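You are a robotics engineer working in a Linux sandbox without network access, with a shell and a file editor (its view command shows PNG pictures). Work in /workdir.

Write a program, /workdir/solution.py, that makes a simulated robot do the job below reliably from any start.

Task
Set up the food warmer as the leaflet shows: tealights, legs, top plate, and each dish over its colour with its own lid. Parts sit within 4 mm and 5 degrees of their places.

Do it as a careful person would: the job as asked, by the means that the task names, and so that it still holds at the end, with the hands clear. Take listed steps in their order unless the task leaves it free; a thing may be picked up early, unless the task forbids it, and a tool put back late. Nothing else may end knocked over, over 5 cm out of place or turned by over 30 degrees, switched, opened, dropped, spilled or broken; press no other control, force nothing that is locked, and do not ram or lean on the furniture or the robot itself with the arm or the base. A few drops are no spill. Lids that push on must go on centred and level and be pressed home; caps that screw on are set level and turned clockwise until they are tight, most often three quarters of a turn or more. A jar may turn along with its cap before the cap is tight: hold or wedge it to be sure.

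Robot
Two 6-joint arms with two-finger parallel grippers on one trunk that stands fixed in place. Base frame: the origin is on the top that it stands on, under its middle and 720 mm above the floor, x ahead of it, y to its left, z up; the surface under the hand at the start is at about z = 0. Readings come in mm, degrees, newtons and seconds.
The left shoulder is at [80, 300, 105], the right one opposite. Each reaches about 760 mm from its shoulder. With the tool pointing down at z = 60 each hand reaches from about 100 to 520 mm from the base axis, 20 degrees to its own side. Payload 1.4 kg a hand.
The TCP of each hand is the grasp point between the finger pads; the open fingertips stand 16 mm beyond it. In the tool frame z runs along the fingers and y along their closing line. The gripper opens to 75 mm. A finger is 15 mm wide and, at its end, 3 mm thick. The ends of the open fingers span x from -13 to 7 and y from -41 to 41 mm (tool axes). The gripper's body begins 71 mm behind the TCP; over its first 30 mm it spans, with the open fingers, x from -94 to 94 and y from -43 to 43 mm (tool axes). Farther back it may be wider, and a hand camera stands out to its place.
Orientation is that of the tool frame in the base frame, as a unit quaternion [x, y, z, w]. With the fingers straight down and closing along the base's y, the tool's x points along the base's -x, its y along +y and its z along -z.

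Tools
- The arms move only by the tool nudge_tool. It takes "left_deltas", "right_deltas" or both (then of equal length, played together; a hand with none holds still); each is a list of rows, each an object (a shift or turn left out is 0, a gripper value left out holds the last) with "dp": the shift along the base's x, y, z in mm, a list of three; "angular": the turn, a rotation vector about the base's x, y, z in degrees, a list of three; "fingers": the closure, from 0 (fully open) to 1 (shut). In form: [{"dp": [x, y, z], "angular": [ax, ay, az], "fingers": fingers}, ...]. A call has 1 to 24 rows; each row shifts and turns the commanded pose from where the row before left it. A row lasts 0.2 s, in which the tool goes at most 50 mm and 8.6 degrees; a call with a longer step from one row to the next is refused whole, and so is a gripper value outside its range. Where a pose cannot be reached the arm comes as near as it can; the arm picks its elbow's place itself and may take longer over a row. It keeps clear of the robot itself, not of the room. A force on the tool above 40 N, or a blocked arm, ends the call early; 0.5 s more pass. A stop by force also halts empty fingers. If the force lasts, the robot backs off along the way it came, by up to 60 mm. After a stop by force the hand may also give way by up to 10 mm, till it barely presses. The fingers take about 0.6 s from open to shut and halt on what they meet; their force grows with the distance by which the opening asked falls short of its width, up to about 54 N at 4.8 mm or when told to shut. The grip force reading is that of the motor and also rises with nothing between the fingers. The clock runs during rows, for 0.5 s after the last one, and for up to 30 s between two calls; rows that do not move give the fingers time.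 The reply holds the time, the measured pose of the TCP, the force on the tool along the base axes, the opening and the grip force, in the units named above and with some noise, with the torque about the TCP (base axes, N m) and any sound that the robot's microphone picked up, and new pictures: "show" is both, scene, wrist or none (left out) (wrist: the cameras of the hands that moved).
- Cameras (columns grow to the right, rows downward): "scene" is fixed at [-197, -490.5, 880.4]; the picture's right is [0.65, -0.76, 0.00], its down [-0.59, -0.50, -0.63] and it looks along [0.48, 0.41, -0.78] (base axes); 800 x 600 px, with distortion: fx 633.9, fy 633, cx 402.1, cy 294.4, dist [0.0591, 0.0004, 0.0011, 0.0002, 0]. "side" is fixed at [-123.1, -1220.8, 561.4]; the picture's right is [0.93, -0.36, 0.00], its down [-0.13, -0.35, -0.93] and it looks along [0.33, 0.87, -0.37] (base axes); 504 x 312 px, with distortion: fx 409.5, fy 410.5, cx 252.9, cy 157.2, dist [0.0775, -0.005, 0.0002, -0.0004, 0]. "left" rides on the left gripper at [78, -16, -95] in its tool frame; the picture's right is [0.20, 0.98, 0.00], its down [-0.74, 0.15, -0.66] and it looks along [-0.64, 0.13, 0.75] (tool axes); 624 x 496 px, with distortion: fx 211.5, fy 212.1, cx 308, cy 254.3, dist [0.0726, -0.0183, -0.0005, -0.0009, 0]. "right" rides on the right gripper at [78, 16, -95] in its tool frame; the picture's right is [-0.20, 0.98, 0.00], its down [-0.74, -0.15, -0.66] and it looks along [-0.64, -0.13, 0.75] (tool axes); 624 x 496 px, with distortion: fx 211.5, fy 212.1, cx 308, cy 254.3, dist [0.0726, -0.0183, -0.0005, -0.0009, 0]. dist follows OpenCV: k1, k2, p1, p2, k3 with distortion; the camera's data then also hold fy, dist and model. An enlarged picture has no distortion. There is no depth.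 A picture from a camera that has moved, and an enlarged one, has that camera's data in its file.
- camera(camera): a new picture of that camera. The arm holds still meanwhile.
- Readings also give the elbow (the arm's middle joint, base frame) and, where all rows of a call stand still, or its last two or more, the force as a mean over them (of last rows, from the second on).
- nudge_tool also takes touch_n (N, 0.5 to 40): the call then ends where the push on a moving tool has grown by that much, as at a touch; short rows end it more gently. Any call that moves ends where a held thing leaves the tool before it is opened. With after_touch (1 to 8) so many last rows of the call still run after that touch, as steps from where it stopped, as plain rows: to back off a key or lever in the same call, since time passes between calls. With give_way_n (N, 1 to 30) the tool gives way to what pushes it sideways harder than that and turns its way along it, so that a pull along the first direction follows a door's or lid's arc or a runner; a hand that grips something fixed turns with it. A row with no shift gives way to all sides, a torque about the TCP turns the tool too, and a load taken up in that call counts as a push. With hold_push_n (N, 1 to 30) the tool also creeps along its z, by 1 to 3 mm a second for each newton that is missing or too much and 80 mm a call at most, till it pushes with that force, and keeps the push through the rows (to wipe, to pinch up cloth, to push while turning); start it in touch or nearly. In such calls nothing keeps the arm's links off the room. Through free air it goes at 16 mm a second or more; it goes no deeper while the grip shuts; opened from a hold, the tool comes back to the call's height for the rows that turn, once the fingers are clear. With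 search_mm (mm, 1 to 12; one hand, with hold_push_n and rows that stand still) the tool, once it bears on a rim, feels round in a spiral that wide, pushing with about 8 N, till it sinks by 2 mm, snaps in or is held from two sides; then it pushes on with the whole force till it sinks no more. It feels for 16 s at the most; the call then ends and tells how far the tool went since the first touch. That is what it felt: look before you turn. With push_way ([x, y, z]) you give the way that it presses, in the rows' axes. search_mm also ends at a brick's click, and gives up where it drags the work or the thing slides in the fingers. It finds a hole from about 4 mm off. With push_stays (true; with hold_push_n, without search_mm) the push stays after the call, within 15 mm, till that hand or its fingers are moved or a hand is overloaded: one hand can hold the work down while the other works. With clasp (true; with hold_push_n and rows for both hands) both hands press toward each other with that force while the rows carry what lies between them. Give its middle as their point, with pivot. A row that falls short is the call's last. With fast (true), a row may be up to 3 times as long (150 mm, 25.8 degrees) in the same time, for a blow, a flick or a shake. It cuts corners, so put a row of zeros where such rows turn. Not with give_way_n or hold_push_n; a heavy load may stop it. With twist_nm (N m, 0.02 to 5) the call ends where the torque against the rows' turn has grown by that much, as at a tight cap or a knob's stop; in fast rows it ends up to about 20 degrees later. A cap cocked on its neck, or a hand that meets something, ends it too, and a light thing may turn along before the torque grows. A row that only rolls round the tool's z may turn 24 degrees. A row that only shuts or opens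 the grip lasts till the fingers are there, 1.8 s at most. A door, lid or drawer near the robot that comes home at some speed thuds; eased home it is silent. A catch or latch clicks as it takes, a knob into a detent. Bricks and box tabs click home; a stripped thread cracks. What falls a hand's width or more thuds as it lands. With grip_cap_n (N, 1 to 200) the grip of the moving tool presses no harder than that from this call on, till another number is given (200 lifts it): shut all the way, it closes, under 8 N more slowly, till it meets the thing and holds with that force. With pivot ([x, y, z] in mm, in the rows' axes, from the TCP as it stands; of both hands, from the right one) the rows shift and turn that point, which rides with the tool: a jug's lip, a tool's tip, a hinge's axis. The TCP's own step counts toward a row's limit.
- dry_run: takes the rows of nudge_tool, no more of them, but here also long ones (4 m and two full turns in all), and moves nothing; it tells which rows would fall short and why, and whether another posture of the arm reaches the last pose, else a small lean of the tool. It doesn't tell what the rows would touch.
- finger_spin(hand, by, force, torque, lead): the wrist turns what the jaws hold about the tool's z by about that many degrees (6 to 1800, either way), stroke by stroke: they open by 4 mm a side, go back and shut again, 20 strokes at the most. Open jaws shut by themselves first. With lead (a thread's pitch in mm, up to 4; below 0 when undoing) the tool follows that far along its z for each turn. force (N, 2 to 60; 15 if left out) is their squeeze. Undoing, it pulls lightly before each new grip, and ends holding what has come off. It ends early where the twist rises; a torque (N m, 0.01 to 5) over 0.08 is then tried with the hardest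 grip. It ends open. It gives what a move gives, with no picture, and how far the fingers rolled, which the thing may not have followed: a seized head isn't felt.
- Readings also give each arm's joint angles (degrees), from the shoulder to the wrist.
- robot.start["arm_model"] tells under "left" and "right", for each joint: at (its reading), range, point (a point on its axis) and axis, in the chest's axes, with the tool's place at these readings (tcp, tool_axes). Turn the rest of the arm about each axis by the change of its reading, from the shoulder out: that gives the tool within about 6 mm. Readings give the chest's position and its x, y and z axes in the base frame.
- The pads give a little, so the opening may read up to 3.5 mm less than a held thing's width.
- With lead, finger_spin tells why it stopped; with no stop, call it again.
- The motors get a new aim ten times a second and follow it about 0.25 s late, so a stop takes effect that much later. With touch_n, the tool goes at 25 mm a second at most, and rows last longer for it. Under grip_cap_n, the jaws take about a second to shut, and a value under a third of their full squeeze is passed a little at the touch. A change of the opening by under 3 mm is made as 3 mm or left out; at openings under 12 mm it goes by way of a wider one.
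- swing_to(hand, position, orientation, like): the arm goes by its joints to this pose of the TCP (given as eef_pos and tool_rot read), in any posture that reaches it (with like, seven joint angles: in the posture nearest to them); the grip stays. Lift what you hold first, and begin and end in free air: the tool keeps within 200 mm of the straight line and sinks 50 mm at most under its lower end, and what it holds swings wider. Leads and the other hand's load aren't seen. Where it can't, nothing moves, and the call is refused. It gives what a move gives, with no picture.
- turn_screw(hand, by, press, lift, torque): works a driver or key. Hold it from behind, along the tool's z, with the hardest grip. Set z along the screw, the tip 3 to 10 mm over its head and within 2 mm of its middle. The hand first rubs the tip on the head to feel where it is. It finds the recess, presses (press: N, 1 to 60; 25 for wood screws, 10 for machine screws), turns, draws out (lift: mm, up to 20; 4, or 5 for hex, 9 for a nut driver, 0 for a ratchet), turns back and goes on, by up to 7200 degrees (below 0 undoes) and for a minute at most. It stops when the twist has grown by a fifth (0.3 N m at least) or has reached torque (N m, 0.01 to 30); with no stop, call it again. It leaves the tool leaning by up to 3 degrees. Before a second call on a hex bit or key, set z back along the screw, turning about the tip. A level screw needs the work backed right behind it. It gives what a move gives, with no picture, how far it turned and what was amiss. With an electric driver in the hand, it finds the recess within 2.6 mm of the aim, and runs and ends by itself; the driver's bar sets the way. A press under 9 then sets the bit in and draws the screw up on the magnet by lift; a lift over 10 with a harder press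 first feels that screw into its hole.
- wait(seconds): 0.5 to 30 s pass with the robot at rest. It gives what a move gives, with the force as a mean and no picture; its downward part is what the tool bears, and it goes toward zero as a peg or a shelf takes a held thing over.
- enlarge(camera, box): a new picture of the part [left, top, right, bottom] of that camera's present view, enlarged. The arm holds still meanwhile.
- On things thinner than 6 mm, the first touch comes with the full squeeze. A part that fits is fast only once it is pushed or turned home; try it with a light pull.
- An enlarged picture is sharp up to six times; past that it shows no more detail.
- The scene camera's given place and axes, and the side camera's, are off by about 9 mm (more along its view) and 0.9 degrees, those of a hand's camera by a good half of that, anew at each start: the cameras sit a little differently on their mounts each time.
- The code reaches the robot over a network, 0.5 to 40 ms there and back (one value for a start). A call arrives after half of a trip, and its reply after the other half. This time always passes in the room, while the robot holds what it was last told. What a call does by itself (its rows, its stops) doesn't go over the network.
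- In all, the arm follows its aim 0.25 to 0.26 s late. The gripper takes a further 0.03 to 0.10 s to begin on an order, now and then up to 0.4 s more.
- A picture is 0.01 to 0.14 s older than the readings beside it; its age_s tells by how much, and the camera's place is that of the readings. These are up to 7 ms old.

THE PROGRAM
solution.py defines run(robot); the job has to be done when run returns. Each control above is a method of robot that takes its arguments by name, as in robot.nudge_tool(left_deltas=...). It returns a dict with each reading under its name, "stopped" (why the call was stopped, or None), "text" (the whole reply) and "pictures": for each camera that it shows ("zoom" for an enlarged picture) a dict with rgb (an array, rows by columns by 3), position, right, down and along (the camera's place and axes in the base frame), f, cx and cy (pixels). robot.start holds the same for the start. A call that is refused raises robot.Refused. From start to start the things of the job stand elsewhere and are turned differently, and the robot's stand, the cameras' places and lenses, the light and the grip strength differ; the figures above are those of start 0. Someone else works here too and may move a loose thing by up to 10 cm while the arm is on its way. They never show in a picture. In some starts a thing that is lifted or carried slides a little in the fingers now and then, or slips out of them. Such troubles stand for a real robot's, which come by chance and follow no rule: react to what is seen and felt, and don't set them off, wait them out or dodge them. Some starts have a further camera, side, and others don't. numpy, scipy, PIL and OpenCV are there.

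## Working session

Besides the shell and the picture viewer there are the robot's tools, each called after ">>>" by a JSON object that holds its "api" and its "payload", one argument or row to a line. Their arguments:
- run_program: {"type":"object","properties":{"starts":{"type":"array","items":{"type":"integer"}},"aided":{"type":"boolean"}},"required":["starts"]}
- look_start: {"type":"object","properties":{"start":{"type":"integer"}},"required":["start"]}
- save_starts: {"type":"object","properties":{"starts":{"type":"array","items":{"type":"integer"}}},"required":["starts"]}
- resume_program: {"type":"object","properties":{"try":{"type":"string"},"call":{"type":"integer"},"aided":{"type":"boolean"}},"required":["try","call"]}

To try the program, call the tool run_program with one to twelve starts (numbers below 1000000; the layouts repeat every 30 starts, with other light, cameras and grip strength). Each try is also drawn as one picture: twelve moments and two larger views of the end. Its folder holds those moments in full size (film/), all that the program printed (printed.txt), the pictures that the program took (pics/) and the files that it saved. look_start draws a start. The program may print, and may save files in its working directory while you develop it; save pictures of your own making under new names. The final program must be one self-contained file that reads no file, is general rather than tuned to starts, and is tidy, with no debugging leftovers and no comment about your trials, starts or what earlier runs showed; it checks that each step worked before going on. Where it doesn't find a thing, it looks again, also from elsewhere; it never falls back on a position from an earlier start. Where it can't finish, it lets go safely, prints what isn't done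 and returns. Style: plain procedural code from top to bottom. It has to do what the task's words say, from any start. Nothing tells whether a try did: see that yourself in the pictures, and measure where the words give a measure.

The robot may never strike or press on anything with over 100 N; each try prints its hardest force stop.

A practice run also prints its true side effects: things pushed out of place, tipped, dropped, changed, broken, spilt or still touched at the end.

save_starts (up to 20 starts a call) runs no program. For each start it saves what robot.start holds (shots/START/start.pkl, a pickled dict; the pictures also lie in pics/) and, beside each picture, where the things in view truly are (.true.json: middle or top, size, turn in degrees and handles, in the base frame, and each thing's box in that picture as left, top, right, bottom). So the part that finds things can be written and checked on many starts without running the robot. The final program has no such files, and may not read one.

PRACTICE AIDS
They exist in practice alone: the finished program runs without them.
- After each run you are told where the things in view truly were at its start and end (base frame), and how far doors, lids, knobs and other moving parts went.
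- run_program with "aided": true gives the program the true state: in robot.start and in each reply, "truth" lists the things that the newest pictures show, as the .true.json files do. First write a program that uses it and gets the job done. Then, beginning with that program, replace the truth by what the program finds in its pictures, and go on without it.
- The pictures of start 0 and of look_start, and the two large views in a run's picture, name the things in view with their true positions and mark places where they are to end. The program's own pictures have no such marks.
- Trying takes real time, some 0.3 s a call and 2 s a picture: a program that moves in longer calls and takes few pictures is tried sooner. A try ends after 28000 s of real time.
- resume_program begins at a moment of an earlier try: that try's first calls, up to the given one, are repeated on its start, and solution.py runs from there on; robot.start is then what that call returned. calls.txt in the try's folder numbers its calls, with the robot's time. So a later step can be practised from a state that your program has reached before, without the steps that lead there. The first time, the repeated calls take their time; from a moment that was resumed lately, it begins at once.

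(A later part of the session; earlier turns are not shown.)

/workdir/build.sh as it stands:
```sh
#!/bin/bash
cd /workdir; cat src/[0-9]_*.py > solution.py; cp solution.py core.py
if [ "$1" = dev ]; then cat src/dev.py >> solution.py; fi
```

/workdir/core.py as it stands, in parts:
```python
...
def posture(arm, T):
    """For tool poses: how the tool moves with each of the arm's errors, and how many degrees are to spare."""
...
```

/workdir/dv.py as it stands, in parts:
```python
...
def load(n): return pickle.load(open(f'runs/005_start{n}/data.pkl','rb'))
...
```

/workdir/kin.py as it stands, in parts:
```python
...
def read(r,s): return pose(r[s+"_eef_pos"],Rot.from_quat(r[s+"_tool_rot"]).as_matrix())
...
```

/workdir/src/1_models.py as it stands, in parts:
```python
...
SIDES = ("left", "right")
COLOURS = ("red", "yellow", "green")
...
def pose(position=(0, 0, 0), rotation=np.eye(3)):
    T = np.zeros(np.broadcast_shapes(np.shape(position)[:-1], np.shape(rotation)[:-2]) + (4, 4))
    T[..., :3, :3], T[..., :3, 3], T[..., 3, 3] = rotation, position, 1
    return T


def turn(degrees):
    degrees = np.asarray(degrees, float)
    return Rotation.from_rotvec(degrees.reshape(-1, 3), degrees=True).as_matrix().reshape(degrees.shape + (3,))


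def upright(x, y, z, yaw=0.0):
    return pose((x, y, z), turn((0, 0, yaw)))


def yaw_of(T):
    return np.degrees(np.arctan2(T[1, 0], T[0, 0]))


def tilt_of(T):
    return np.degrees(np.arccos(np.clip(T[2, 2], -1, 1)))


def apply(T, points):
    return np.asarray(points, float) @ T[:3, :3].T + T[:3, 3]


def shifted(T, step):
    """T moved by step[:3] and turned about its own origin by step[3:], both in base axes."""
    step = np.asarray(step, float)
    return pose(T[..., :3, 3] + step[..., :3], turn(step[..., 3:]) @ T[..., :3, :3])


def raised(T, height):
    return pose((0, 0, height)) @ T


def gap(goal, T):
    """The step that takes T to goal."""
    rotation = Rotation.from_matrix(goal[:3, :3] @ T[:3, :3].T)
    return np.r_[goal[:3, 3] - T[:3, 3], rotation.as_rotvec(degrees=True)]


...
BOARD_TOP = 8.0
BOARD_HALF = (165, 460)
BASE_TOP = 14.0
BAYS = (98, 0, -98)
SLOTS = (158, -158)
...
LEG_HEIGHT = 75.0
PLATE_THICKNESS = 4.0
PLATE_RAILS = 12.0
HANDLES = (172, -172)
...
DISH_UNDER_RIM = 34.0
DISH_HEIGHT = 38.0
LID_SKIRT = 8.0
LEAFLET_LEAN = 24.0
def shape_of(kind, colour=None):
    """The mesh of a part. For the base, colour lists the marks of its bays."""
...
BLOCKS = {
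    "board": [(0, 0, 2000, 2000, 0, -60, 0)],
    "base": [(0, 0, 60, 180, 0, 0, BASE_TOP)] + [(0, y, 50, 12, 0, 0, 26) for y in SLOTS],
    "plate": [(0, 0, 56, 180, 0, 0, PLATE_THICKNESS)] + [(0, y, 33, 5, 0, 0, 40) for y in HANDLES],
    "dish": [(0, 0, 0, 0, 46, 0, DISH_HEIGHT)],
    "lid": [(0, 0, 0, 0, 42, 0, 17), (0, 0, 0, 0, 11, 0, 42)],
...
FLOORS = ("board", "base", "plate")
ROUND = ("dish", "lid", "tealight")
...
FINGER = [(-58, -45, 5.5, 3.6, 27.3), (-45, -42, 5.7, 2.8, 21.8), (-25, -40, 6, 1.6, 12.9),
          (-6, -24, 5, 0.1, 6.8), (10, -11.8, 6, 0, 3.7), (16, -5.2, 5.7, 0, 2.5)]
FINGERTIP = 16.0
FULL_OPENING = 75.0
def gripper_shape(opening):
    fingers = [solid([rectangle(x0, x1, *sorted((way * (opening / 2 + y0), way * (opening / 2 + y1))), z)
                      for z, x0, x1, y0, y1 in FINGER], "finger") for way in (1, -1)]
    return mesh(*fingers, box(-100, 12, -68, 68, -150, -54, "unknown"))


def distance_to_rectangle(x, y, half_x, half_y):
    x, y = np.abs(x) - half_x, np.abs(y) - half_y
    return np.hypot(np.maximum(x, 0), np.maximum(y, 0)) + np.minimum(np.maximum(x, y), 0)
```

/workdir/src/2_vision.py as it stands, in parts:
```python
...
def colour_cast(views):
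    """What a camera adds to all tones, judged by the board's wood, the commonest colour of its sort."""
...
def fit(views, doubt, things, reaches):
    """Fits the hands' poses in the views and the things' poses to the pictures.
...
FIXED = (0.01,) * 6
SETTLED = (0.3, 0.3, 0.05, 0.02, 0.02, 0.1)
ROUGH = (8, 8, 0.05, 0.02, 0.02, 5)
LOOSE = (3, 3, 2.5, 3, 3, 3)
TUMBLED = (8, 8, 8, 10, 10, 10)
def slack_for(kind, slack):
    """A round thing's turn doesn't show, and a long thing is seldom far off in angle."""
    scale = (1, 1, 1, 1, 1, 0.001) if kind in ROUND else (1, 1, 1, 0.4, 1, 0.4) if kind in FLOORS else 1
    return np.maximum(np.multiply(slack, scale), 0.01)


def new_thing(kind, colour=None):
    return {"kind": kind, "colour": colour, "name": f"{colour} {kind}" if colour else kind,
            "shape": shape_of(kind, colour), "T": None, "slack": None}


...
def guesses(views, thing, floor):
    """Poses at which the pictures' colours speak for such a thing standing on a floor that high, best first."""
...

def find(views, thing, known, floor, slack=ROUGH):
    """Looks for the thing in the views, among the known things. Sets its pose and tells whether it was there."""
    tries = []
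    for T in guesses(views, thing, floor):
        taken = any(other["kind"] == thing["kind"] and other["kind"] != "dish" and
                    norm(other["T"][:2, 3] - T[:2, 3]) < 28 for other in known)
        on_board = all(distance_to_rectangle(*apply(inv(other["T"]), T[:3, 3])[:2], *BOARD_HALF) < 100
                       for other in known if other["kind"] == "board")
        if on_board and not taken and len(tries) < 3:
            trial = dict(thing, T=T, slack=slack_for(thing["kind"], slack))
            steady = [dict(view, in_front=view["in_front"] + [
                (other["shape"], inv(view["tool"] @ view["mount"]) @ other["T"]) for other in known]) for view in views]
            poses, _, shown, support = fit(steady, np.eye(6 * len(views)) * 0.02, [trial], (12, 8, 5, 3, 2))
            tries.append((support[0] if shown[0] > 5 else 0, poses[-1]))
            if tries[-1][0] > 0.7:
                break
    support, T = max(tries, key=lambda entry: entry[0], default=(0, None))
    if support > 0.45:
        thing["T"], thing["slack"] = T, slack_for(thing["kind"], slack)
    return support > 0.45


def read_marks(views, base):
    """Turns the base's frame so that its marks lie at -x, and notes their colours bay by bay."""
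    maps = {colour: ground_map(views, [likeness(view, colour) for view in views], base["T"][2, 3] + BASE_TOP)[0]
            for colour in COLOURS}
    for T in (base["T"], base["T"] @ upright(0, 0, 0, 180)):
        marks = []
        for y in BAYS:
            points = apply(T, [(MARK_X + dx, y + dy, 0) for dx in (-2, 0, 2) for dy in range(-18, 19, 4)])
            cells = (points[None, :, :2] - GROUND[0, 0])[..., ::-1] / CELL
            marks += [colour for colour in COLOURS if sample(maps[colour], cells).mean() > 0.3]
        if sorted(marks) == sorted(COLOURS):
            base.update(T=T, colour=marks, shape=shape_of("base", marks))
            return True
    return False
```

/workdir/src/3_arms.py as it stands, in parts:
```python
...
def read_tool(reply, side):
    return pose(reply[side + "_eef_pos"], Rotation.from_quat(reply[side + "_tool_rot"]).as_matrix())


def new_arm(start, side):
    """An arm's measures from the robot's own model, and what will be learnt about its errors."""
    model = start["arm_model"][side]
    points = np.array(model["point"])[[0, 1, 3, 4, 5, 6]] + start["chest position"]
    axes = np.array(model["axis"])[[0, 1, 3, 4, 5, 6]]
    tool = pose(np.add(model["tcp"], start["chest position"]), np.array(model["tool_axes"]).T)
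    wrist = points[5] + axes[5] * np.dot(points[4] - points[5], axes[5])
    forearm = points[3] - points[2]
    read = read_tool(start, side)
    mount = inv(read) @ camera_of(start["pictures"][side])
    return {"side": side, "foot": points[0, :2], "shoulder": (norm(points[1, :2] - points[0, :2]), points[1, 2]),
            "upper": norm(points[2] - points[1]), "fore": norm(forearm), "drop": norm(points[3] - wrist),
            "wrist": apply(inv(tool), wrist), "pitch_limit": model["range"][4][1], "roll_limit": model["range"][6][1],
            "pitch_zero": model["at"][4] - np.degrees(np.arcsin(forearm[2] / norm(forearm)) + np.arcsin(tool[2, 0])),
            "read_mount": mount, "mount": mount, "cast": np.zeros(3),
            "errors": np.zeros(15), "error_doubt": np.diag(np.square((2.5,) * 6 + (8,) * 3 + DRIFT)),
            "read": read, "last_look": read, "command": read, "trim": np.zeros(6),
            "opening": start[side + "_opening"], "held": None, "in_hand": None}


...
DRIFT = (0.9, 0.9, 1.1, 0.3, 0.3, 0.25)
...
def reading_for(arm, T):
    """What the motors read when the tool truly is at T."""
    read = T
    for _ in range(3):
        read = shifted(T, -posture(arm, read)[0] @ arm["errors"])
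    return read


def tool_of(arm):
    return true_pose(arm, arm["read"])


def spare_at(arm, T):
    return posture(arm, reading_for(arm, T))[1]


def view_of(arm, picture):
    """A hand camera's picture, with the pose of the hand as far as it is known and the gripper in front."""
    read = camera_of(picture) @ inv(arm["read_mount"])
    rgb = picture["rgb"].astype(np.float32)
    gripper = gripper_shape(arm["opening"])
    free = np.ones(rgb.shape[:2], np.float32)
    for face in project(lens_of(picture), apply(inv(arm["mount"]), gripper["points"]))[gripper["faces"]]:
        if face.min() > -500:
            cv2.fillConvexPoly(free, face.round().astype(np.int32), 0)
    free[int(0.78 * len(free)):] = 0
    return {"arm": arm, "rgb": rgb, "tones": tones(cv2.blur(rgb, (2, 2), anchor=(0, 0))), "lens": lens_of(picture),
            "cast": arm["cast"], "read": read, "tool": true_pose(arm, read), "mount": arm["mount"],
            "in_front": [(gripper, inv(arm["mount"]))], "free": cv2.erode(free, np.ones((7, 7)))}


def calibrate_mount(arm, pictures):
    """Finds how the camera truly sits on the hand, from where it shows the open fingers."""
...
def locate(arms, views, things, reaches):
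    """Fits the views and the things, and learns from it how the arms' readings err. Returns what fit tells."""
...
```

```bash
cd /workdir && python3 - <<'EOF'
import re
p='src/1_models.py';s=open(p).read()
s=s.replace('''def tilt_of(T):''','''def levelled(T):
    return upright(*T[:3, 3], yaw_of(T))


def tilt_of(T):''')
s=s.replace('''    return np.asarray(points, float) @ T[:3, :3].T + T[:3, 3]
''','''    if T.ndim > 2:
        return np.asarray(points, float) @ T[..., :3, :3].swapaxes(-1, -2) + T[..., None, :3, 3]
    return np.asarray(points, float) @ T[:3, :3].T + T[:3, 3]
''')
s=s.replace('''def raised(T, height):
    return pose((0, 0, height)) @ T
''','''def raised(T, height):
    return pose(np.multiply.outer(height, (0, 0, 1))) @ T


def spun(angles):
    return pose(rotation=turn(np.multiply.outer(angles, (0, 0, 1))))
''')
s=s.replace('''"board": [(0, 0, 2000, 2000, 0, -60, 0)],''','''"board": [(0, 0, 2000, 2000, 0, -60, PLATE_RAILS)],''')
open(p,'w').write(s)

p='src/2_vision.py';s=open(p).read()
s=s.replace('''ROUGH = (8, 8, 0.05, 0.02, 0.02, 5)
''','''NEAR = (1.5, 1.5, 0.05, 0.02, 0.02, 1)
ROUGH = (8, 8, 0.05, 0.02, 0.02, 5)
GRIPPED = (1, 1, 0.7, 1.5, 1.5, 1.5)
''')
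s=s.replace('''def new_thing(kind, colour=None):
    return {"kind": kind, "colour": colour, "name": f"{colour} {kind}" if colour else kind,
            "shape": shape_of(kind, colour), "T": None, "slack": None}
''','''def new_thing(name, kind, colour=None):
    return {"name": name, "kind": kind, "colour": colour, "shape": shape_of(kind, colour), "T": None, "seen": False}
''')
a=s.index('def find(');b=s.index('def read_marks')
s=s[:a]+'''def refit(views, thing, others, T, slack):
    """Fits one thing alone, from T on, with the cameras and the other things held still: its support and pose."""
    steady = [dict(view, in_front=view["in_front"] + [
        (other["shape"], inv(view["tool"] @ view["mount"]) @ other["T"]) for other in others]) for view in views]
    trial = dict(thing, T=T, slack=slack_for(thing["kind"], slack))
    reaches = (24, 16, 12, 8, 5, 3, 2) if slack == TUMBLED else (12, 8, 5, 3, 2)
    poses, _, shown, support = fit(steady, np.eye(6 * len(views)) * 0.002, [trial], reaches)
    return support[0] if shown[0] > 5 else 0, poses[-1]


def find(views, thing, others, floor):
    """Looks all over the views for the thing standing on a floor that high: its support and pose."""
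    tries = [(0, None)]
    for T in guesses(views, thing, floor):
        taken = any(other["kind"] == thing["kind"] and other["colour"] == thing["colour"] and
                    norm(other["T"][:2, 3] - T[:2, 3]) < 28 for other in others)
        on_board = all(distance_to_rectangle(*apply(inv(other["T"]), T[:3, 3])[:2], *BOARD_HALF) < 100
                       for other in others if other["kind"] == "board")
        if on_board and not taken and len(tries) < 4 and tries[-1][0] < 0.7:
            tries.append(refit(views, thing, others, T, ROUGH))
    return max(tries, key=lambda entry: entry[0])


'''+s[b:]
open(p,'w').write(s)

p='src/3_arms.py';s=open(p).read()
s=s.replace('''            "read": read, "last_look": read, "command": read, "trim": np.zeros(6),
            "opening": start[side + "_opening"], "held": None, "in_hand": None}''','''            "read": read, "last_look": read, "opening": start[side + "_opening"], "held": None, "in_hand": None,
            "outward": 1 if side == "left" else -1}''')
s=s.replace('''def view_of(arm, picture):''','''def forget_drift(arm):
    """What the last look told of the hand's drift holds the less, the farther the hand has moved since."""
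    step = gap(arm["read"], arm["last_look"])
    keep = np.r_[np.ones(9), np.full(6, 0.9 * np.exp(-norm(step[:3]) / 200 - norm(step[3:]) / 60))]
    arm["errors"] = arm["errors"] * keep
    arm["error_doubt"] = arm["error_doubt"] * np.outer(keep, keep) + np.diag((1 - keep ** 2) * np.r_[[0] * 9, DRIFT] ** 2)
    arm["last_look"] = arm["read"]


def view_of(arm, picture):''')
open(p,'w').write(s)
EOF
cat > src/4_motion.py <<'EOF'
# ---------------------------------------------------------------------------------------------------- room to move

def known(job, *but):
    return [thing for thing in job["things"] if thing["T"] is not None and thing not in but]


def holders(job, thing):
    return [side for side in SIDES if job["arms"][side]["held"] is thing]


def hand_points(arm, opening):
    """Points on the fingers, and points on the rest of the hand with its camera, in the tool frame."""
    sections = [[np.interp(z, np.array(FINGER)[:, 0], column) for column in np.array(FINGER).T]
                for z in (-58, -45, -35, -25, -15, -6, 2, 10, 16)]
    fingers = [(x, way * (opening / 2 + y), z) for z, x0, x1, y0, y1 in sections
               for x in np.linspace(x0, x1, 3) for y in (y0, y1) for way in (1, -1)]
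    brackets = [(x, way * (opening / 2 + y), -52) for x in (-100, -80, -60) for y in (3, 27) for way in (1, -1)]
    body = [(x, y, -71) for x in (-94, -60, -25, 10) for y in (-50, -17, 17, 50)]
    camera = [arm["mount"][:3, 3] + (x, y, z) for x in (-35, -12, 24) for y in (-18, 18) for z in (-24, 12)]
    return np.array(fingers), np.array(brackets + body + camera)


def underside(kind):
    """Points under a part, out to its rim, in its own frame."""
    _, _, half_x, half_y, rounding, bottom, _ = BLOCKS[kind][0]
    grid = np.mgrid[-1:1:8j, -1:1:8j].reshape(2, -1).T
    spread = grid * (half_x, half_y) + rounding * grid * np.abs(grid).max(axis=1, keepdims=True) / norm(grid, axis=1)[:, None]
    return np.c_[spread, np.full(len(grid), bottom)]


def blocks_of(thing):
    """An upright frame for the thing, and the blocks that it fills there."""
    if tilt_of(thing["T"]) < 8:
        return levelled(thing["T"]), BLOCKS[thing["kind"]]
    points = apply(thing["T"], thing["shape"]["points"])
    low, high = points.min(axis=0), points.max(axis=0)
    return np.eye(4), [(*(low + high)[:2] / 2, *(high - low)[:2] / 2, 0, low[2], high[2])]


def gaps_to_blocks(things, points, floors=True):
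    """How far beside and how far above each block the points are."""
    beside, above = [np.full(points.shape[:-1], 1e3)], [np.full(points.shape[:-1], 1e3)]
    for thing in things:
        frame, blocks = blocks_of(thing)
        u, v, w = np.moveaxis(apply(inv(frame), points), -1, 0)
        for x, y, half_x, half_y, rounding, _, top in blocks[thing["kind"] in FLOORS and not floors:]:
            beside.append(distance_to_rectangle(u - x, v - y, half_x, half_y) - rounding)
            above.append(w - top)
    return np.array(beside), np.array(above)


def gap_to_leaflet(job, points):
    """How far the points are in front of the nearest that the leaflet can lean behind the board."""
    if job["board"]["T"] is None:
        return np.full(points.shape[:-1], 1e3)
    u, _, w = np.moveaxis(apply(inv(job["board"]["T"]), points), -1, 0)
    lean = np.radians(LEAFLET_LEAN)
    return (BOARD_HALF[0] + 6 - u) * np.cos(lean) + (w + BOARD_TOP) * np.sin(lean)


def room_around(job, things, points, floors=True):
    beside, above = gaps_to_blocks(things, points, floors)
    return np.minimum(np.maximum(beside, above).min(axis=0), gap_to_leaflet(job, points)).min(axis=-1)


def lift_needed(job, arm, tools):
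    """How much higher each tool pose has to be for the hand and its load to pass over everything."""
    points = np.vstack(hand_points(arm, arm["opening"]))
    if arm["held"]:
        points = np.vstack([points, apply(arm["in_hand"], underside(arm["held"]["kind"]))])
    points = apply(tools, points)
    beside, above = gaps_to_blocks(known(job, arm["held"]), points)
    over_things = np.where(beside < 20, 14 - above, -1e3).max(axis=0)
    off_leaflet = (7 - gap_to_leaflet(job, points)) / np.sin(np.radians(LEAFLET_LEAN))
    return np.maximum(over_things, off_leaflet).max(axis=-1)


def azimuth(arm, T):
    return np.degrees(np.arctan2(T[..., 1, 3] - arm["foot"][1], T[..., 0, 3] - arm["foot"][0]))


def swung(arm, angles):
    """A turn about the arm's own upright axis."""
    return pose((*arm["foot"], 0)) @ spun(angles) @ pose((*-arm["foot"], 0))


def leaned(arm, tools, angles):
    """The tool poses with the fingers pointing farther out, which gives the arm more reach and height."""
    bearing = np.radians(azimuth(arm, tools))
    axis = np.stack([np.sin(bearing), -np.cos(bearing), 0 * bearing], axis=-1)
    return shifted(tools, np.concatenate([0 * axis, axis * np.asarray(angles)[..., None]], axis=-1))


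def cleared(job, paths):
    """The paths raised over what lies below them, and leaned where one hand needs that to reach."""
    arms = job["arms"]
    first = next(iter(paths.values()))
    along = np.r_[0, np.cumsum(norm(np.diff(first[:, :2, 3], axis=0), axis=1) + 2)]
    apart = np.abs(along - along[:, None])
    lean = np.zeros(len(first))
    for _ in range(14):
        result = {side: leaned(arms[side], path, lean) for side, path in paths.items()}
        lift = np.max([lift_needed(job, arms[side], path) for side, path in result.items()], axis=0)
        height = first[:, 2, 3] + np.maximum(lift, 0)
        height = np.max(height - 0.7 * apart, axis=1)
        height = np.minimum(np.maximum.accumulate(height), np.maximum.accumulate(height[::-1])[::-1])
        result = {side: raised(path, height - first[:, 2, 3]) for side, path in result.items()}
        spare = np.min([spare_at(arms[side], path) for side, path in result.items()], axis=0)
        if spare.min() > 1.5 or len(paths) > 1:
            break
        lean = np.max(lean + 2.5 * (spare <= 1.5) - 0.2 * apart, axis=1)
    if spare.min() < 0.3:
        raise RuntimeError("no way within reach")
    return result


# ---------------------------------------------------------------------------------------------------- moving

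def carried_pose(job, thing):
    """Where the thing is, judged by the one or two hands that hold it."""
    cross = np.vstack([np.eye(3), -np.eye(3)]) * 15
    arms = [job["arms"][side] for side in holders(job, thing)]
    own = np.vstack([apply(inv(arm["in_hand"]), cross) for arm in arms])
    there = np.vstack([apply(tool_of(arm), cross) for arm in arms])
    rotation = Rotation.align_vectors(there - there.mean(axis=0), own - own.mean(axis=0))[0].as_matrix()
    return pose(there.mean(axis=0) - rotation @ own.mean(axis=0), rotation)


def nudge(job, rows, **options):
    """Plays rows, takes in the readings, and notices a stop or a load that has left the fingers."""
    reply = job["robot"].nudge_tool(**{side + "_deltas": part for side, part in rows.items()}, **options)
    for side, arm in job["arms"].items():
        arm["read"], arm["opening"] = read_tool(reply, side), reply[side + "_opening"]
    for arm in job["arms"].values():
        if arm["held"]:
            arm["held"]["T"] = carried_pose(job, arm["held"])
    for arm in job["arms"].values():
        if arm["held"] and arm["opening"] < 0.4 * GRIPS[arm["held"]["kind"]]["width"]:
            thing, arm["held"] = arm["held"], None
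            thing["seen"] = False
            raise RuntimeError(f"the {thing['name']} slipped out")
    if reply["stopped"] or "out of reach" in reply["text"]:
        raise RuntimeError(f"the arm stopped: {reply['stopped'] or 'out of reach'}")


def glide(job, paths, pace, **options):
    """Takes the hands from where they are through true poses, at no more than pace mm a row."""
    steps = {}
    for side, path in paths.items():
        arm = job["arms"][side]
        readings = [arm["read"], *reading_for(arm, np.reshape(path, (-1, 4, 4)))]
        steps[side] = np.array([gap(b, a) for a, b in zip(readings, readings[1:])])
    sizes = [np.maximum(norm(part[:, :3], axis=1) / pace, norm(part[:, 3:], axis=1) / min(pace / 2, 7))
             for part in steps.values()]
    counts = np.maximum(np.ceil(np.max(sizes, axis=0)), 1).astype(int)
    rows = {side: [{"dp": step[:3].tolist(), "angular": step[3:].tolist()}
                   for step in np.repeat(part / counts[:, None], counts, axis=0)] + [{}] for side, part in steps.items()}
    for first in range(0, counts.sum() + 1, 24):
        nudge(job, {side: part[first:first + 24] for side, part in rows.items()}, **options)


def settle(job, goals, within=0.5):
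    """Works against the joints' friction until the hands, or the foot of what one holds, are at the goals."""
    for attempt in range(6):
        aims, worst = {}, 0
        for side, goal in goals.items():
            arm = job["arms"][side]
            point = pose(arm["in_hand"][:3, 3]) if arm["held"] and len(goals) == 1 else np.eye(4)
            miss = gap(goal @ point, tool_of(arm) @ point)
            if attempt > 2 or norm(miss[3:]) < within:
                miss[3:] = 0
            aims[side] = shifted(tool_of(arm) @ point, miss) @ inv(point)
            worst = max(worst, norm(miss * (1, 1, 0.6, 1, 1, 1)))
        if worst < within:
            return
        if attempt > 1 and worst > 5:
            raise RuntimeError("something is in the hand's way")
        glide(job, aims, 6)


def travel(job, goals, stay_clear=False):
    """Moves the hands straight up, across above everything, and straight down to the goals."""
    lines = {}
    for side, goal in goals.items():
        arm = job["arms"][side]
        first, last = (azimuth(arm, T) * (len(goals) == 1) for T in (tool_of(arm), goal))
        start = swung(arm, -first) @ tool_of(arm)
        lines[side] = first, last, start, gap(swung(arm, -last) @ goal, start)
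    length = max(norm(step[:3]) + 3 * norm(step[3:]) + 6 * abs(last - first) for first, last, _, step in lines.values())
    shares = np.linspace(0, 1, int(length / 20) + 2)
    paths = cleared(job, {side: swung(job["arms"][side], first + shares * (last - first)) @
                          shifted(start, np.outer(shares, step)) for side, (first, last, start, step) in lines.items()})
    glide(job, paths, 30)
    if not stay_clear:
        glide(job, goals, 8)


def set_fingers(job, sides, opening, force=200):
    closure = float(np.clip(1 - opening / FULL_OPENING, 0, 1))
    nudge(job, {side: [{"fingers": closure}, {}, {}] for side in sides}, grip_cap_n=force)


def go_to_post(job, side, radius, bearing, height, lean=0):
    """Moves a hand to a place above the things; the bearing counts toward the arm's own side."""
    arm = job["arms"][side]
    post = swung(arm, bearing * arm["outward"]) @ pose((*(arm["foot"] + (radius, 0)), height), DOWN)
    if norm(gap(leaned(arm, post, lean), tool_of(arm))[:2]) > 15:
        travel(job, {side: leaned(arm, post, lean)}, stay_clear=True)


def park(job, sides):
    for side in sides:
        go_to_post(job, side, *PARKING[side])


DOWN = np.diag([-1.0, 1.0, -1.0])
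PARKING = {"left": (200, 10, 160), "right": (200, 40, 160)}


EOF
cat > src/5_look.py <<'EOF'
# ---------------------------------------------------------------------------------------------------- looking

# Posts from which a hand camera overlooks the board: radius, bearing, height and lean.
LOOKOUTS = [[(200, 0, 160), (200, -30, 160), (200, -60, 160), (380, -35, 150, 15)],
            [(260, 10, 160, 5), (300, -20, 170, 10), (300, -55, 170, 10), (160, -25, 160)]]


def photograph(job, side):
    forget_drift(job["arms"][side])
    return job["robot"].camera(camera=side)["pictures"][side]


def tour(job, lookouts):
    """Pictures from each hand at its lookouts. The other hand keeps out of the way meanwhile."""
    pictures = {}
    for side in SIDES:
        park(job, [other for other in SIDES if other != side])
        pictures[side] = []
        for post in [(200, 30, 160)] * (side == "right") + lookouts:
            go_to_post(job, side, *post)
            pictures[side].append(photograph(job, side))
    return pictures


def floor_for(job, thing):
    return job["board"]["T"][2, 3] + (PLATE_RAILS if thing["kind"] == "plate" else 0)


def survey(job):
    """Finds the board and all parts, and how the cameras and the arms' readings are off."""
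    arms, board = job["arms"], job["board"]
    pictures = {side: [] for side in SIDES}
    unlearnt = {side: {key: arm[key] for key in ("errors", "error_doubt", "mount")} for side, arm in arms.items()}
    for lookouts in LOOKOUTS:
        views = []
        for side, taken in tour(job, lookouts).items():
            pictures[side] += taken
            arms[side].update(unlearnt[side])
            arms[side]["cast"] = colour_cast([view_of(arms[side], picture) for picture in pictures[side]])
            calibrate_mount(arms[side], pictures[side])
            unlearnt[side] = {key: arms[side][key] for key in ("errors", "error_doubt")}
            views += [view_of(arms[side], picture) for picture in pictures[side]]
        for thing in job["things"]:
            thing["T"] = None
        board["T"], board["slack"] = next(iter(guesses(views, board, BOARD_TOP)), None), slack_for("board", ROUGH)
        if board["T"] is None:
            continue
        board["T"] = locate(arms, views, [board], (24, 18, 12, 8, 5, 3))[0][0]
        for thing in job["things"][1:]:
            support, T = find(views, thing, known(job), floor_for(job, thing))
            if support > 0.45:
                thing["T"], thing["slack"] = T, slack_for(thing["kind"], ROUGH)
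                if thing["kind"] == "base" and not read_marks(views, thing):
                    thing["T"] = None
        for side in SIDES:
            arms[side].update(unlearnt[side])
        for thing, T in zip(known(job), locate(arms, views, known(job), (24, 16, 10, 6, 3, 2))[0]):
            thing["T"], thing["home"], thing["seen"] = T, T, True
        if len(known(job)) == len(job["things"]):
            return


def look(job, sides, wanted=(), loose=None):
    """Brings all that shows in those hands' cameras up to date, and the wanted things with most care.

    A thing that is held, or the loose one that has just been let go, may be off in any way.
    """
    arms = job["arms"]
    views = [view_of(arms[side], photograph(job, side)) for side in sides]
    loose = loose or next((arms[side]["held"] for side in sides if arms[side]["held"]), None)
    things = known(job, loose)
    for view in views:
        view["in_front"] += [(gripper_shape(arm["opening"]), inv(view["tool"] @ view["mount"]) @ tool_of(arm))
                             for arm in arms.values() if arm is not view["arm"]]
    hiding = [dict(view, in_front=view["in_front"] + [(loose["shape"], inv(view["tool"] @ view["mount"]) @ loose["T"])])
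              if loose else view for view in views]
    unlearnt = {side: {key: arm[key] for key in ("errors", "error_doubt")} for side, arm in arms.items()}
    for last in (False, True):
        for thing in things:
            slack = FIXED if thing["kind"] == "board" else NEAR if thing in wanted else SETTLED
            thing["slack"] = slack_for(thing["kind"], slack)
        poses, shown, support = locate(arms, hiding, things, (14, 8, 5, 3, 2))
        moved = False
        for thing, amount, share in zip(things, shown, support):
            if not last and share < 0.5 and thing["kind"] != "board" and (amount > 12 or thing in wanted):
                others = [other for other in things if other is not thing]
                better, T = refit(hiding, thing, others, thing["T"], ROUGH)
                if better < 0.65:
                    better, T = find(hiding, thing, others, thing["T"][2, 3])
                if better > 0.65:
                    thing["T"], moved = keep_heading(thing, T), True
        if not moved:
            break
        for side in SIDES:
            arms[side].update(unlearnt[side])
    for thing, T, amount, share in zip(things, poses, shown, support):
        thing["T"] = T
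        if thing in wanted:
            thing["seen"] = amount > 5 and share > 0.4
    if loose:
        for view, fitted in zip(views, hiding):
            view["tool"] = fitted["tool"]
        start = carried_pose(job, loose) if holders(job, loose) else loose["T"]
        best = (0, start)
        for slack, handicap in ((GRIPPED, 0), (LOOSE, 0.08), (TUMBLED, 0.16)):
            if best[0] < 0.8:
                share, T = refit(views, loose, things, start, slack)
                best = max(best, (share - handicap, T), key=lambda entry: entry[0])
        loose["seen"], loose["T"] = best[0] > 0.35, best[1] if best[0] > 0.35 else start
        for side in holders(job, loose):
            arms[side]["in_hand"] = inv(tool_of(arms[side])) @ loose["T"]
    for thing in [*wanted, *[loose] * bool(loose)]:
        if not thing["seen"]:
            raise RuntimeError(f"the {thing['name']} isn't where it was")


def keep_heading(thing, T):
    """T, turned end for end if that is nearer to how the thing stood."""
    return T @ spun(180) if T[:2, 0] @ thing["T"][:2, 0] < 0 else T


def search(job, thing):
    """Looks for a lost thing from all lookouts."""
    for lookouts in LOOKOUTS:
        views = [view_of(job["arms"][side], picture) for side, taken in tour(job, lookouts).items() for picture in taken]
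        others = known(job, thing)
        for other in others:
            other["slack"] = slack_for(other["kind"], FIXED if other["kind"] == "board" else SETTLED)
        locate(job["arms"], views, others, (12, 6, 3, 2))
        support, T = find(views, thing, others, floor_for(job, thing))
        if support > 0.5:
            thing["T"], thing["seen"] = keep_heading(thing, T), True
            return
    raise RuntimeError(f"the {thing['name']} is nowhere to be seen")


EOF
cat > src/6_job.py <<'EOF'
# ---------------------------------------------------------------------------------------------------- choosing grips

# How each part is held: its width there, how far beside its middle, how high above its foot the fingertips end,
# the place along the fingers that meets it, and the squeeze. Then how far above its seat it first meets the guides.
GRIPS = {
    "tealight": {"width": 38, "beside": (0,), "tips": 5.5, "pad": 10, "force": 14, "guided": 5},
    "leg": {"width": 14, "beside": (0,), "tips": 46, "pad": 0, "force": 30, "guided": 12},
    "plate": {"width": 9, "beside": HANDLES, "tips": 18, "pad": 0, "force": 200, "guided": 15},
    "dish": {"width": 11, "beside": (40.3, -40.3), "tips": 29, "pad": 12, "force": 30, "guided": 34},
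    "lid": {"width": 21, "beside": (0,), "tips": 24, "pad": 3, "force": 22, "guided": 8},
}
FINGER_PLAY = 16
HOVER = 6


def grips_on(kind):
    """Leans, and for each the tool's pose in the part's frame."""
    grip = GRIPS[kind]
    for lean in np.arange(0, 33, 4):
        rotation = turn((0, -lean, 0)) @ DOWN
        lowest = min((rotation @ (x, 0, FINGERTIP))[2] for x in FINGER[-1][1:3])
        for beside in grip["beside"]:
            yield lean, pose((-rotation[0, 2] * grip["pad"], beside, grip["tips"] - lowest), rotation)


def spins_of(kind):
    return spun(np.arange(0, 360, 6 if kind in ROUND else 180))


def approach_height(kind):
    """How far above its grip the hand is clear of the part."""
    return max(block[-1] for block in BLOCKS[kind]) - GRIPS[kind]["tips"] + 10


def merit(job, arm, thing, tools, rise):
    """How well each tool pose suits the arm, there and that much higher: reach, room and an easy wrist."""
    spare = np.minimum(spare_at(arm, tools), spare_at(arm, raised(tools, rise)))
    heading = np.degrees(np.arctan2(-tools[:, 1, 0], -tools[:, 0, 0]))
    roll = np.abs((heading - azimuth(arm, tools) + 180) % 360 - 180)
    able = (spare > 2.5) & (roll < 85) & (tools[:, 1, 3] * arm["outward"] > 105 - abs(arm["foot"][1]))
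    room = np.zeros(len(tools))
    if able.any():
        fingers, rest = hand_points(arm, GRIPS[thing["kind"]]["width"] + FINGER_PLAY)
        room[able] = np.minimum(room_around(job, known(job, thing), apply(tools[able], fingers), floors=False),
                                room_around(job, known(job, thing), apply(tools[able], rest)))
    return np.where(able & (room > 3), np.minimum(room, 12) + np.minimum(spare, 8) - roll / 15, -np.inf)


def best_grip(job, side, thing, start, seat):
    """The merit and the pose on the thing of the hand's best grip for taking it from start to seat."""
    arm, kind = job["arms"][side], thing["kind"]
    best = (-np.inf, None)
    for lean, grip in grips_on(kind):
        options = spins_of(kind) @ grip
        taking = merit(job, arm, thing, levelled(start) @ options, max(approach_height(kind), lift_off(kind)))
        setting = merit(job, arm, thing, seat @ options, GRIPS[kind]["guided"] + HOVER + 8)
        total = taking + (setting if kind == "plate" else setting.max()) - 0.4 * lean
        if total.max() > best[0]:
            best = (total.max(), options[total.argmax()])
    return best


def lift_off(kind):
    return PLATE_RAILS + 8


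def free_spots(job, thing):
    """Places on the bare board where the thing can stand and both hands come near, the handiest first."""
    board = job["board"]["T"]
    points = np.mgrid[100:450:10, -200:201:10, 0:1].reshape(3, -1).T + (0, 0, board[2, 3])
    taken = known(job, thing) + [dict(other, T=other["home"]) for other in known(job) if other["kind"] in ("leg", "plate")]
    room = gaps_to_blocks([other for other in taken if other["kind"] != "board"], points)[0].min(axis=0)
    room = np.minimum(room, 15 - distance_to_rectangle(*apply(inv(board), points).T[:2], *BOARD_HALF))
    room -= np.abs(thing["shape"]["points"][:, :2]).max()
    reach = np.max([norm(points[:, :2] - arm["foot"], axis=1) for arm in job["arms"].values()], axis=0)
    spots = []
    for i in np.argsort(reach - 2 * np.minimum(room, 45)):
        if room[i] > 20 and len(spots) < 6 and all(norm(points[i] - spot[:3, 3]) > 25 for spot in spots):
            spots.append(upright(*points[i], 90))
    return spots


def plan(job, thing):
    """The grips for the thing's next move, and a spot to hand it over at if no hand can bring it all the way."""
    seat = seat_of(job, thing)
    direct = {side: best_grip(job, side, thing, thing["T"], seat) for side in SIDES}
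    if thing["kind"] == "plate":
        if all(grip is not None for _, grip in direct.values()):
            return {side: grip for side, (_, grip) in direct.items()}, None
        raise RuntimeError("the plate's handles are out of reach")
    side = max(SIDES, key=lambda name: direct[name][0])
    if direct[side][1] is not None:
        return {side: direct[side][1]}, None
    options = [(-np.inf, None, None, None)]
    for spot in free_spots(job, thing):
        for first, second in (SIDES, SIDES[::-1]):
            worth, grip = best_grip(job, first, thing, thing["T"], spot)
            if grip is not None:
                options.append((worth + best_grip(job, second, thing, spot, seat)[0], first, grip, spot))
    _, side, grip, spot = max(options, key=lambda option: option[0])
    if grip is None:
        raise RuntimeError(f"no hand can get at the {thing['name']}")
    return {side: grip}, spot


# ---------------------------------------------------------------------------------------------------- the job

def seat_of(job, thing):
    """Where the thing belongs, on what bears it as that now stands."""
    if thing["kind"] == "plate":
        a, b = (apply(leg["T"], (0, 0, LEG_HEIGHT)) for leg in thing["rests_on"])
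        return keep_heading(thing, upright(*(a + b) / 2, np.degrees(np.arctan2(b[0] - a[0], a[1] - b[1]))))
    support = levelled(thing["rests_on"][0]["T"])
    if thing["kind"] == "dish":
        support = keep_heading(job["base"], support)
    return support @ pose(thing["offset"])


def seat_error(job, thing, seat):
    """How far the thing is from the seat: sideways, in height, and in angle."""
    miss = gap(keep_heading(thing, seat), thing["T"])
    return norm(miss[:2]), -miss[2], tilt_of(thing["T"]) if thing["kind"] in ROUND else norm(miss[3:])


def is_seated(job, thing, seat):
    beside, height, angle = seat_error(job, thing, seat)
    return thing["seen"] and beside < 3.2 and abs(height) < 2.5 and angle < 4


def hands_for(job, thing, T):
    """The poses of the hands that hold the thing, for it to be at T."""
    return {side: T @ inv(job["arms"][side]["in_hand"]) for side in holders(job, thing)}


def rise(job, sides, height):
    glide(job, {side: raised(tool_of(job["arms"][side]), height) for side in sides}, 6)


def pick(job, thing, grips):
    """Takes the thing with those grips and lifts it off."""
    kind, arms = thing["kind"], job["arms"]
    width = GRIPS[kind]["width"]
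    park(job, [side for side in SIDES if side not in grips])
    set_fingers(job, grips, width + FINGER_PLAY)

    def hands(height):
        return {side: raised(levelled(thing["T"]) @ grip, height) for side, grip in grips.items()}

    expected = thing["T"]
    for side, goal in hands(approach_height(kind)).items():
        travel(job, {side: goal})
    look(job, grips, [thing])
    change = gap(thing["T"], expected)
    if norm(change[:3]) > 8 or norm(change[3:]) > 8:
        raise RuntimeError(f"the {thing['name']} has been moved")
    settle(job, hands(approach_height(kind) - 6), 1.5)
    glide(job, hands(2), 5)
    settle(job, hands(0), 0.7)
    set_fingers(job, grips, 0, GRIPS[kind]["force"])
    if not all(width - 5 < arms[side]["opening"] < width + 4 for side in grips):
        set_fingers(job, grips, width + FINGER_PLAY)
        rise(job, grips, approach_height(kind))
        raise RuntimeError(f"the fingers missed the {thing['name']}")
    for side in grips:
        arms[side]["held"], arms[side]["in_hand"] = thing, inv(tool_of(arms[side])) @ thing["T"]
    rise(job, grips, lift_off(kind))
    look(job, grips)


def let_go(job, thing):
    """Opens the fingers and takes the hands up clear of the thing."""
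    sides = holders(job, thing)
    for side in sides:
        job["arms"][side]["held"] = None
    set_fingers(job, sides, GRIPS[thing["kind"]]["width"] + FINGER_PLAY)
    rise(job, sides, min(approach_height(thing["kind"]), 26))


def put_down(job, thing, spot=None):
    """Brings the held thing to its seat, or to a spot on the board, lowers it in, and lets go."""
    kind, sides = thing["kind"], holders(job, thing)
    guided = GRIPS[kind]["guided"] if spot is None else 2
    supports = thing["rests_on"] if spot is None else []
    spin = np.eye(4)

    def seat(height=0):
        return raised((seat_of(job, thing) if spot is None else spot) @ spin, height)

    if len(sides) == 1:
        arm = job["arms"][sides[0]]
        worth = merit(job, arm, thing, seat() @ spins_of(kind) @ inv(arm["in_hand"]), guided + HOVER)
        if worth.max() == -np.inf:
            raise RuntimeError(f"the {thing['name']} can't be set down as it is held")
        spin = spins_of(kind)[worth.argmax()]
    travel(job, hands_for(job, thing, seat(guided + HOVER + 2)))
    for _ in range(4):
        for _ in range(4):
            settle(job, hands_for(job, thing, seat(guided + HOVER)))
            look(job, sides, supports)
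            if norm(gap(seat(guided + HOVER), thing["T"]) * (1, 1, 0.4, 0.6, 0.6, 0.6)) < 2:
                break
        settle(job, hands_for(job, thing, seat(guided + 2)), 0.4)
        glide(job, hands_for(job, thing, seat(-2)), 2.5)
        if seat_error(job, thing, seat())[1] < (2.5 if kind != "dish" or spot is not None else 8):
            break
        rise(job, sides, guided + HOVER + 2)
    else:
        raise RuntimeError(f"the {thing['name']} won't go in")
    let_go(job, thing)
    thing["T"] = upright(*thing["T"][:2, 3], seat()[2, 3], yaw_of(thing["T"]))
    look(job, sides, supports, loose=thing)
    if is_seated(job, thing, seat()):
        thing["T"] = upright(*thing["T"][:2, 3], seat()[2, 3], yaw_of(thing["T"]))


def install(job, thing):
    """Tries until the thing is seen to sit in its place. Tells whether it does."""
    spot = None
    for _ in range(8):
        try:
            if not holders(job, thing):
                if not thing["seen"]:
                    search(job, thing)
                if is_seated(job, thing, seat_of(job, thing)):
                    return True
                grips, spot = plan(job, thing)
                pick(job, thing, grips)
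            put_down(job, thing, spot)
        except (RuntimeError, job["robot"].Refused) as trouble:
            print(f"{thing['name']}: {trouble}")
    return not holders(job, thing) and is_seated(job, thing, seat_of(job, thing))


def assign_places(job):
    """Notes for each part what bears it and where, and returns the parts in the leaflet's order."""
    def every(kind):
        return [thing for thing in job["things"] if thing["kind"] == kind]

    def nearest_first(things, places):
        """Pairs the parts with places on the base: the one farthest to the left goes to the leftmost place."""
        places = sorted(places, key=lambda y: -apply(base["T"], (0, y, 0))[1])
        return zip(sorted(things, key=lambda thing: -thing["T"][1, 3]), places)

    base, plate = job["base"], every("plate")[0]
    order = []
    for kind, places in (("tealight", BAYS), ("leg", SLOTS)):
        for thing, y in list(nearest_first(every(kind), places))[::-1]:
            thing.update(rests_on=[base], offset=(0, y, BASE_TOP))
            order.append(thing)
    plate["rests_on"] = every("leg")
    dishes, lids = [], []
    for colour, y in zip(base["colour"], BAYS):
        dish, lid = (next(thing for thing in every(kind) if thing["colour"] == colour) for kind in ("dish", "lid"))
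        dish.update(rests_on=[plate], offset=(0, y, PLATE_THICKNESS - DISH_UNDER_RIM))
        lid.update(rests_on=[dish], offset=(0, 0, DISH_HEIGHT - LID_SKIRT))
        dishes.append(dish)
        lids.append(lid)
    return order + [plate] + dishes + lids


def new_job(robot):
    things = [new_thing(kind, kind) for kind in ("board", "base", "plate")]
    things += [new_thing(f"{colour} {kind}", kind, colour) for kind in ("dish", "lid") for colour in COLOURS]
    things += [new_thing(f"{kind} {n + 1}", kind) for kind, count in (("leg", 2), ("tealight", 3)) for n in range(count)]
    return {"robot": robot, "arms": {side: new_arm(robot.start, side) for side in SIDES},
            "things": things, "board": things[0], "base": things[1]}


def run(robot):
    job = new_job(robot)
    survey(job)
    missing = [thing["name"] for thing in job["things"] if thing["T"] is None]
    if missing:
        print("Nothing is set up. Not found: " + ", ".join(missing))
        return
    to_do = assign_places(job)
    while to_do and install(job, to_do[0]):
        to_do.pop(0)
    park(job, SIDES)
    print("Not done: " + ", ".join(thing["name"] for thing in to_do) if to_do else "The food warmer is set up.")
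EOF
ls runs/005_start2/pics | head -5; cat runs/005_start2/pics/$(ls runs/005_start2/pics | grep json | sed -n 5p)
```

```text
000_left.json
000_left.png
000_right.json
000_right.png
000_scene.json
{"position": [181.2, 284.5, 256.1], "right": [-0.2066, 0.9784, -0.0004], "down": [0.739, 0.1563, 0.6553], "along": [0.6412, 0.1351, -0.7554], "f": 211.5, "cx": 308.0, "cy": 254.3, "fy": 212.1, "dist": [0.0726, -0.0183, -0.0005, -0.0009, 0], "model": "radial", "age_s": 0.035}
```

```bash
cd /workdir && ls runs/005_start2/pics | grep png | sed -n '1,12p' | tr '\n' ' '; df -h . | tail -1
cat > fake.py <<'EOF'
"""Kinematic stand-in for testing planning and motion without pictures."""
import pickle,sys,time,numpy as np,core
from core import *
np.set_printoptions(precision=1,suppress=True,linewidth=200)
class Fake:
    class Refused(Exception): pass
    def __init__(s,n):
        s.start=pickle.load(open(f'shots/{n}/start.pkl','rb'));s.T={k:read_tool(s.start,k) for k in SIDES};s.op={k:75 for k in SIDES};s.calls=0;s.rows=0;s.minspare=99;s.width=0
    def nudge_tool(s,left_deltas=None,right_deltas=None,**o):
        s.calls+=1
        for k,rows in(('left',left_deltas),('right',right_deltas)):
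            if rows: assert len(rows)<=24; s.rows+=len(rows)
            for r in rows or []:
                st=np.r_[r.get('dp',[0,0,0]),r.get('angular',[0,0,0])];assert norm(st[:3])<=50 and norm(st[3:])<=8.6
                s.T[k]=shifted(s.T[k],st)
                sp=posture(job['arms'][k],s.T[k])[1]
                if sp<0.5: print('   LOW SPARE',k,sp,s.T[k][:3,3])
                if 'fingers' in r: s.op[k]=max(75*(1-r['fingers']),s.width if r['fingers']==1 else 0)
        rep={'stopped':None,'text':''}
        for k in SIDES: rep[k+'_eef_pos']=s.T[k][:3,3];rep[k+'_tool_rot']=Rotation.from_matrix(s.T[k][:3,:3]).as_quat();rep[k+'_opening']=s.op[k]
        return rep
W={'board':(331,-60,8,0),'base':(241,-190,8,0),'plate':(406,-190,20,0),'red dish':(221,185,8,0),'yellow dish':(346,205,8,0),'green dish':(271,315,8,0),
'red lid':(331,-450,8,0),'yellow lid':(445,-450,8,0),'green lid':(217,-450,8,0),'tealight 1':(473,40,8,0),'tealight 2':(473,112,8,0),'tealight 3':(371,325,8,0),'leg 1':(441,215,8,90),'leg 2':(441,338,8,90)}
def desc(arm,T):
    head=np.degrees(np.arctan2(-T[1,0],-T[0,0]))
    return f"{arm['side']} at {T[:3,3]} lean {np.degrees(np.arccos(-T[2,2])):.0f} roll {(head-azimuth(arm,T)+180)%360-180:.0f} spare {spare_at(arm,T):.1f}"
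if __name__=='__main__':
    robot=Fake(0);job=new_job(robot)
    for t in job['things']: t['T']=t['home']=upright(*W[t['name']]);t['seen']=True
    job['base']['colour']=list(COLOURS)
    for a in sys.argv[1:]:
        n,x,y,yaw=a.split(',');t=next(t for t in job['things'] if t['name']==n);t['T']=upright(float(x),float(y),t['T'][2,3],float(yaw))
    core.look=lambda *a,**k:None
    sf=core.set_fingers
    def set_fingers(job,sides,opening,force=200):
        if opening==0: robot.width=GRIPS[cur['kind']]['width']
        sf(job,sides,opening,force)
        if opening==0 or any(abs(job['arms'][s]['read'][2,3]-last.get(s,0))>=0 and flag for s in sides):
            for s in sides:
                arm=job['arms'][s];T=tool_of(arm);f,r=hand_points(arm,GRIPS[cur['kind']]['width']+16)
                print('   ','grip' if opening==0 else 'free',desc(arm,T),'room',room_around(job,known(job,cur),apply(T,f),False).round(0),room_around(job,known(job,cur),apply(T,r)).round(0))
    core.set_fingers=set_fingers
    lg=core.let_go;flag=False;last={}
    def let_go(job,t):
        global flag;flag=True;lg(job,t);flag=False
    core.let_go=let_go
    park(job,SIDES)
    for cur in assign_places(job):
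        t=time.time();print(cur['name']);print('  ',install(job,cur),robot.calls,robot.rows,round(time.time()-t,1))
EOF
./build.sh && python3 fake.py
```

```text
000_left.png 000_right.png 000_scene.png 000_side.png 005_left.png 006_right.png 010_scene.png 011_zoom.png 012_zoom.png 013_zoom.png 014_zoom.png 015_zoom.png /dev/vda        252G  2.0G   80G   3% /
tealight 1
    grip right at [468.4  39.   30.3] lean 28 roll -28 spare 16.5 room 14.0 13.0
    free right at [ 236.3 -288.5   42.3] lean 28 roll 2 spare 4.0 room 13.0 48.0
   True 20 162 0.3
tealight 2
    grip left at [468.  110.4  30.1] lean 32 roll 43 spare 32.6 room 12.0 18.0
    free left at [ 239.4 -185.    42.1] lean 32 roll -2 spare 24.8 room 59.0 24.0
   True 39 297 0.3
tealight 3
    grip left at [367.6 325.   30.5] lean 20 roll -5 spare 17.8 room 25.0 13.0
    free left at [239.6 -88.9  42.5] lean 20 roll -1 spare 30.7 room 21.0 52.0
   True 56 406 0.3
leg 1
    grip left at [441. 215.  70.] lean 0 roll -77 spare 17.2 room 29.0 55.0
    free left at [220.  60.  68.] lean 0 roll -34 spare 24.1 room 49.0 78.0
    grip right at [220.   60.   70.6] lean 8 roll 24 spare 23.4 room 51.0 84.0
    free right at [ 241.  -348.    82.6] lean 8 roll 15 spare 15.8 room 24.0 82.0
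   True 92 685 1.6
leg 2
    grip left at [441. 338.  70.] lean 0 roll 84 spare 18.6 room 62.0 67.0
    free left at [241. -32.  82.] lean 0 roll 61 spare 14.7 room 24.0 74.0
   True 110 804 0.2
plate
    grip left at [406.  -18.   54.8] lean 12 roll 43 spare 12.9 room 92.0 16.0
    grip right at [ 406.  -362.    54.4] lean 4 roll 10 spare 26.6 room 31.0 23.0
plate: no way within reach
plate: no way within reach
plate: no way within reach
plate: no way within reach
plate: no way within reach
plate: no way within reach
plate: no way within reach
plate: no way within reach
   False 120 888 0.4
red dish
    grip right at [248.7 155.6  54. ] lean 16 roll -19 spare 11.4 room 31.0 -61.0
red dish: the red dish can't be set down as it is held
red dish: the red dish can't be set down as it is held
red dish: the red dish can't be set down as it is held
red dish: the red dish can't be set down as it is held
red dish: the red dish can't be set down as it is held
red dish: the red dish can't be set down as it is held
red dish: the red dish can't be set down as it is held
red dish: the red dish can't be set down as it is held
   False 131 990 0.5
yellow dish
yellow dish: no hand can get at the yellow dish
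yellow dish: no hand can get at the yellow dish
yellow dish: no hand can get at the yellow dish
yellow dish: no hand can get at the yellow dish
yellow dish: no hand can get at the yellow dish
yellow dish: no hand can get at the yellow dish
yellow dish: no hand can get at the yellow dish
yellow dish: no hand can get at the yellow dish
   False 131 990 7.6
green dish
green dish: no hand can get at the green dish
green dish: no hand can get at the green dish
green dish: no hand can get at the green dish
green dish: no hand can get at the green dish
green dish: no hand can get at the green dish
green dish: no hand can get at the green dish
green dish: no hand can get at the green dish
green dish: no hand can get at the green dish
   False 131 990 7.8
red lid
red lid: no hand can get at the red lid
red lid: no hand can get at the red lid
red lid: no hand can get at the red lid
red lid: no hand can get at the red lid
red lid: no hand can get at the red lid
red lid: no hand can get at the red lid
red lid: no hand can get at the red lid
red lid: no hand can get at the red lid
   False 131 990 6.0
yellow lid
yellow lid: no hand can get at the yellow lid
yellow lid: no hand can get at the yellow lid
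yellow lid: no hand can get at the yellow lid
yellow lid: no hand can get at the yellow lid
yellow lid: no hand can get at the yellow lid
yellow lid: no hand can get at the yellow lid
yellow lid: no hand can get at the yellow lid
yellow lid: no hand can get at the yellow lid
   False 131 990 5.9
green lid
green lid: no hand can get at the green lid
green lid: no hand can get at the green lid
green lid: no hand can get at the green lid
green lid: no hand can get at the green lid
green lid: no hand can get at the green lid
green lid: no hand can get at the green lid
green lid: no hand can get at the green lid
green lid: no hand can get at the green lid
   False 131 990 5.6
```

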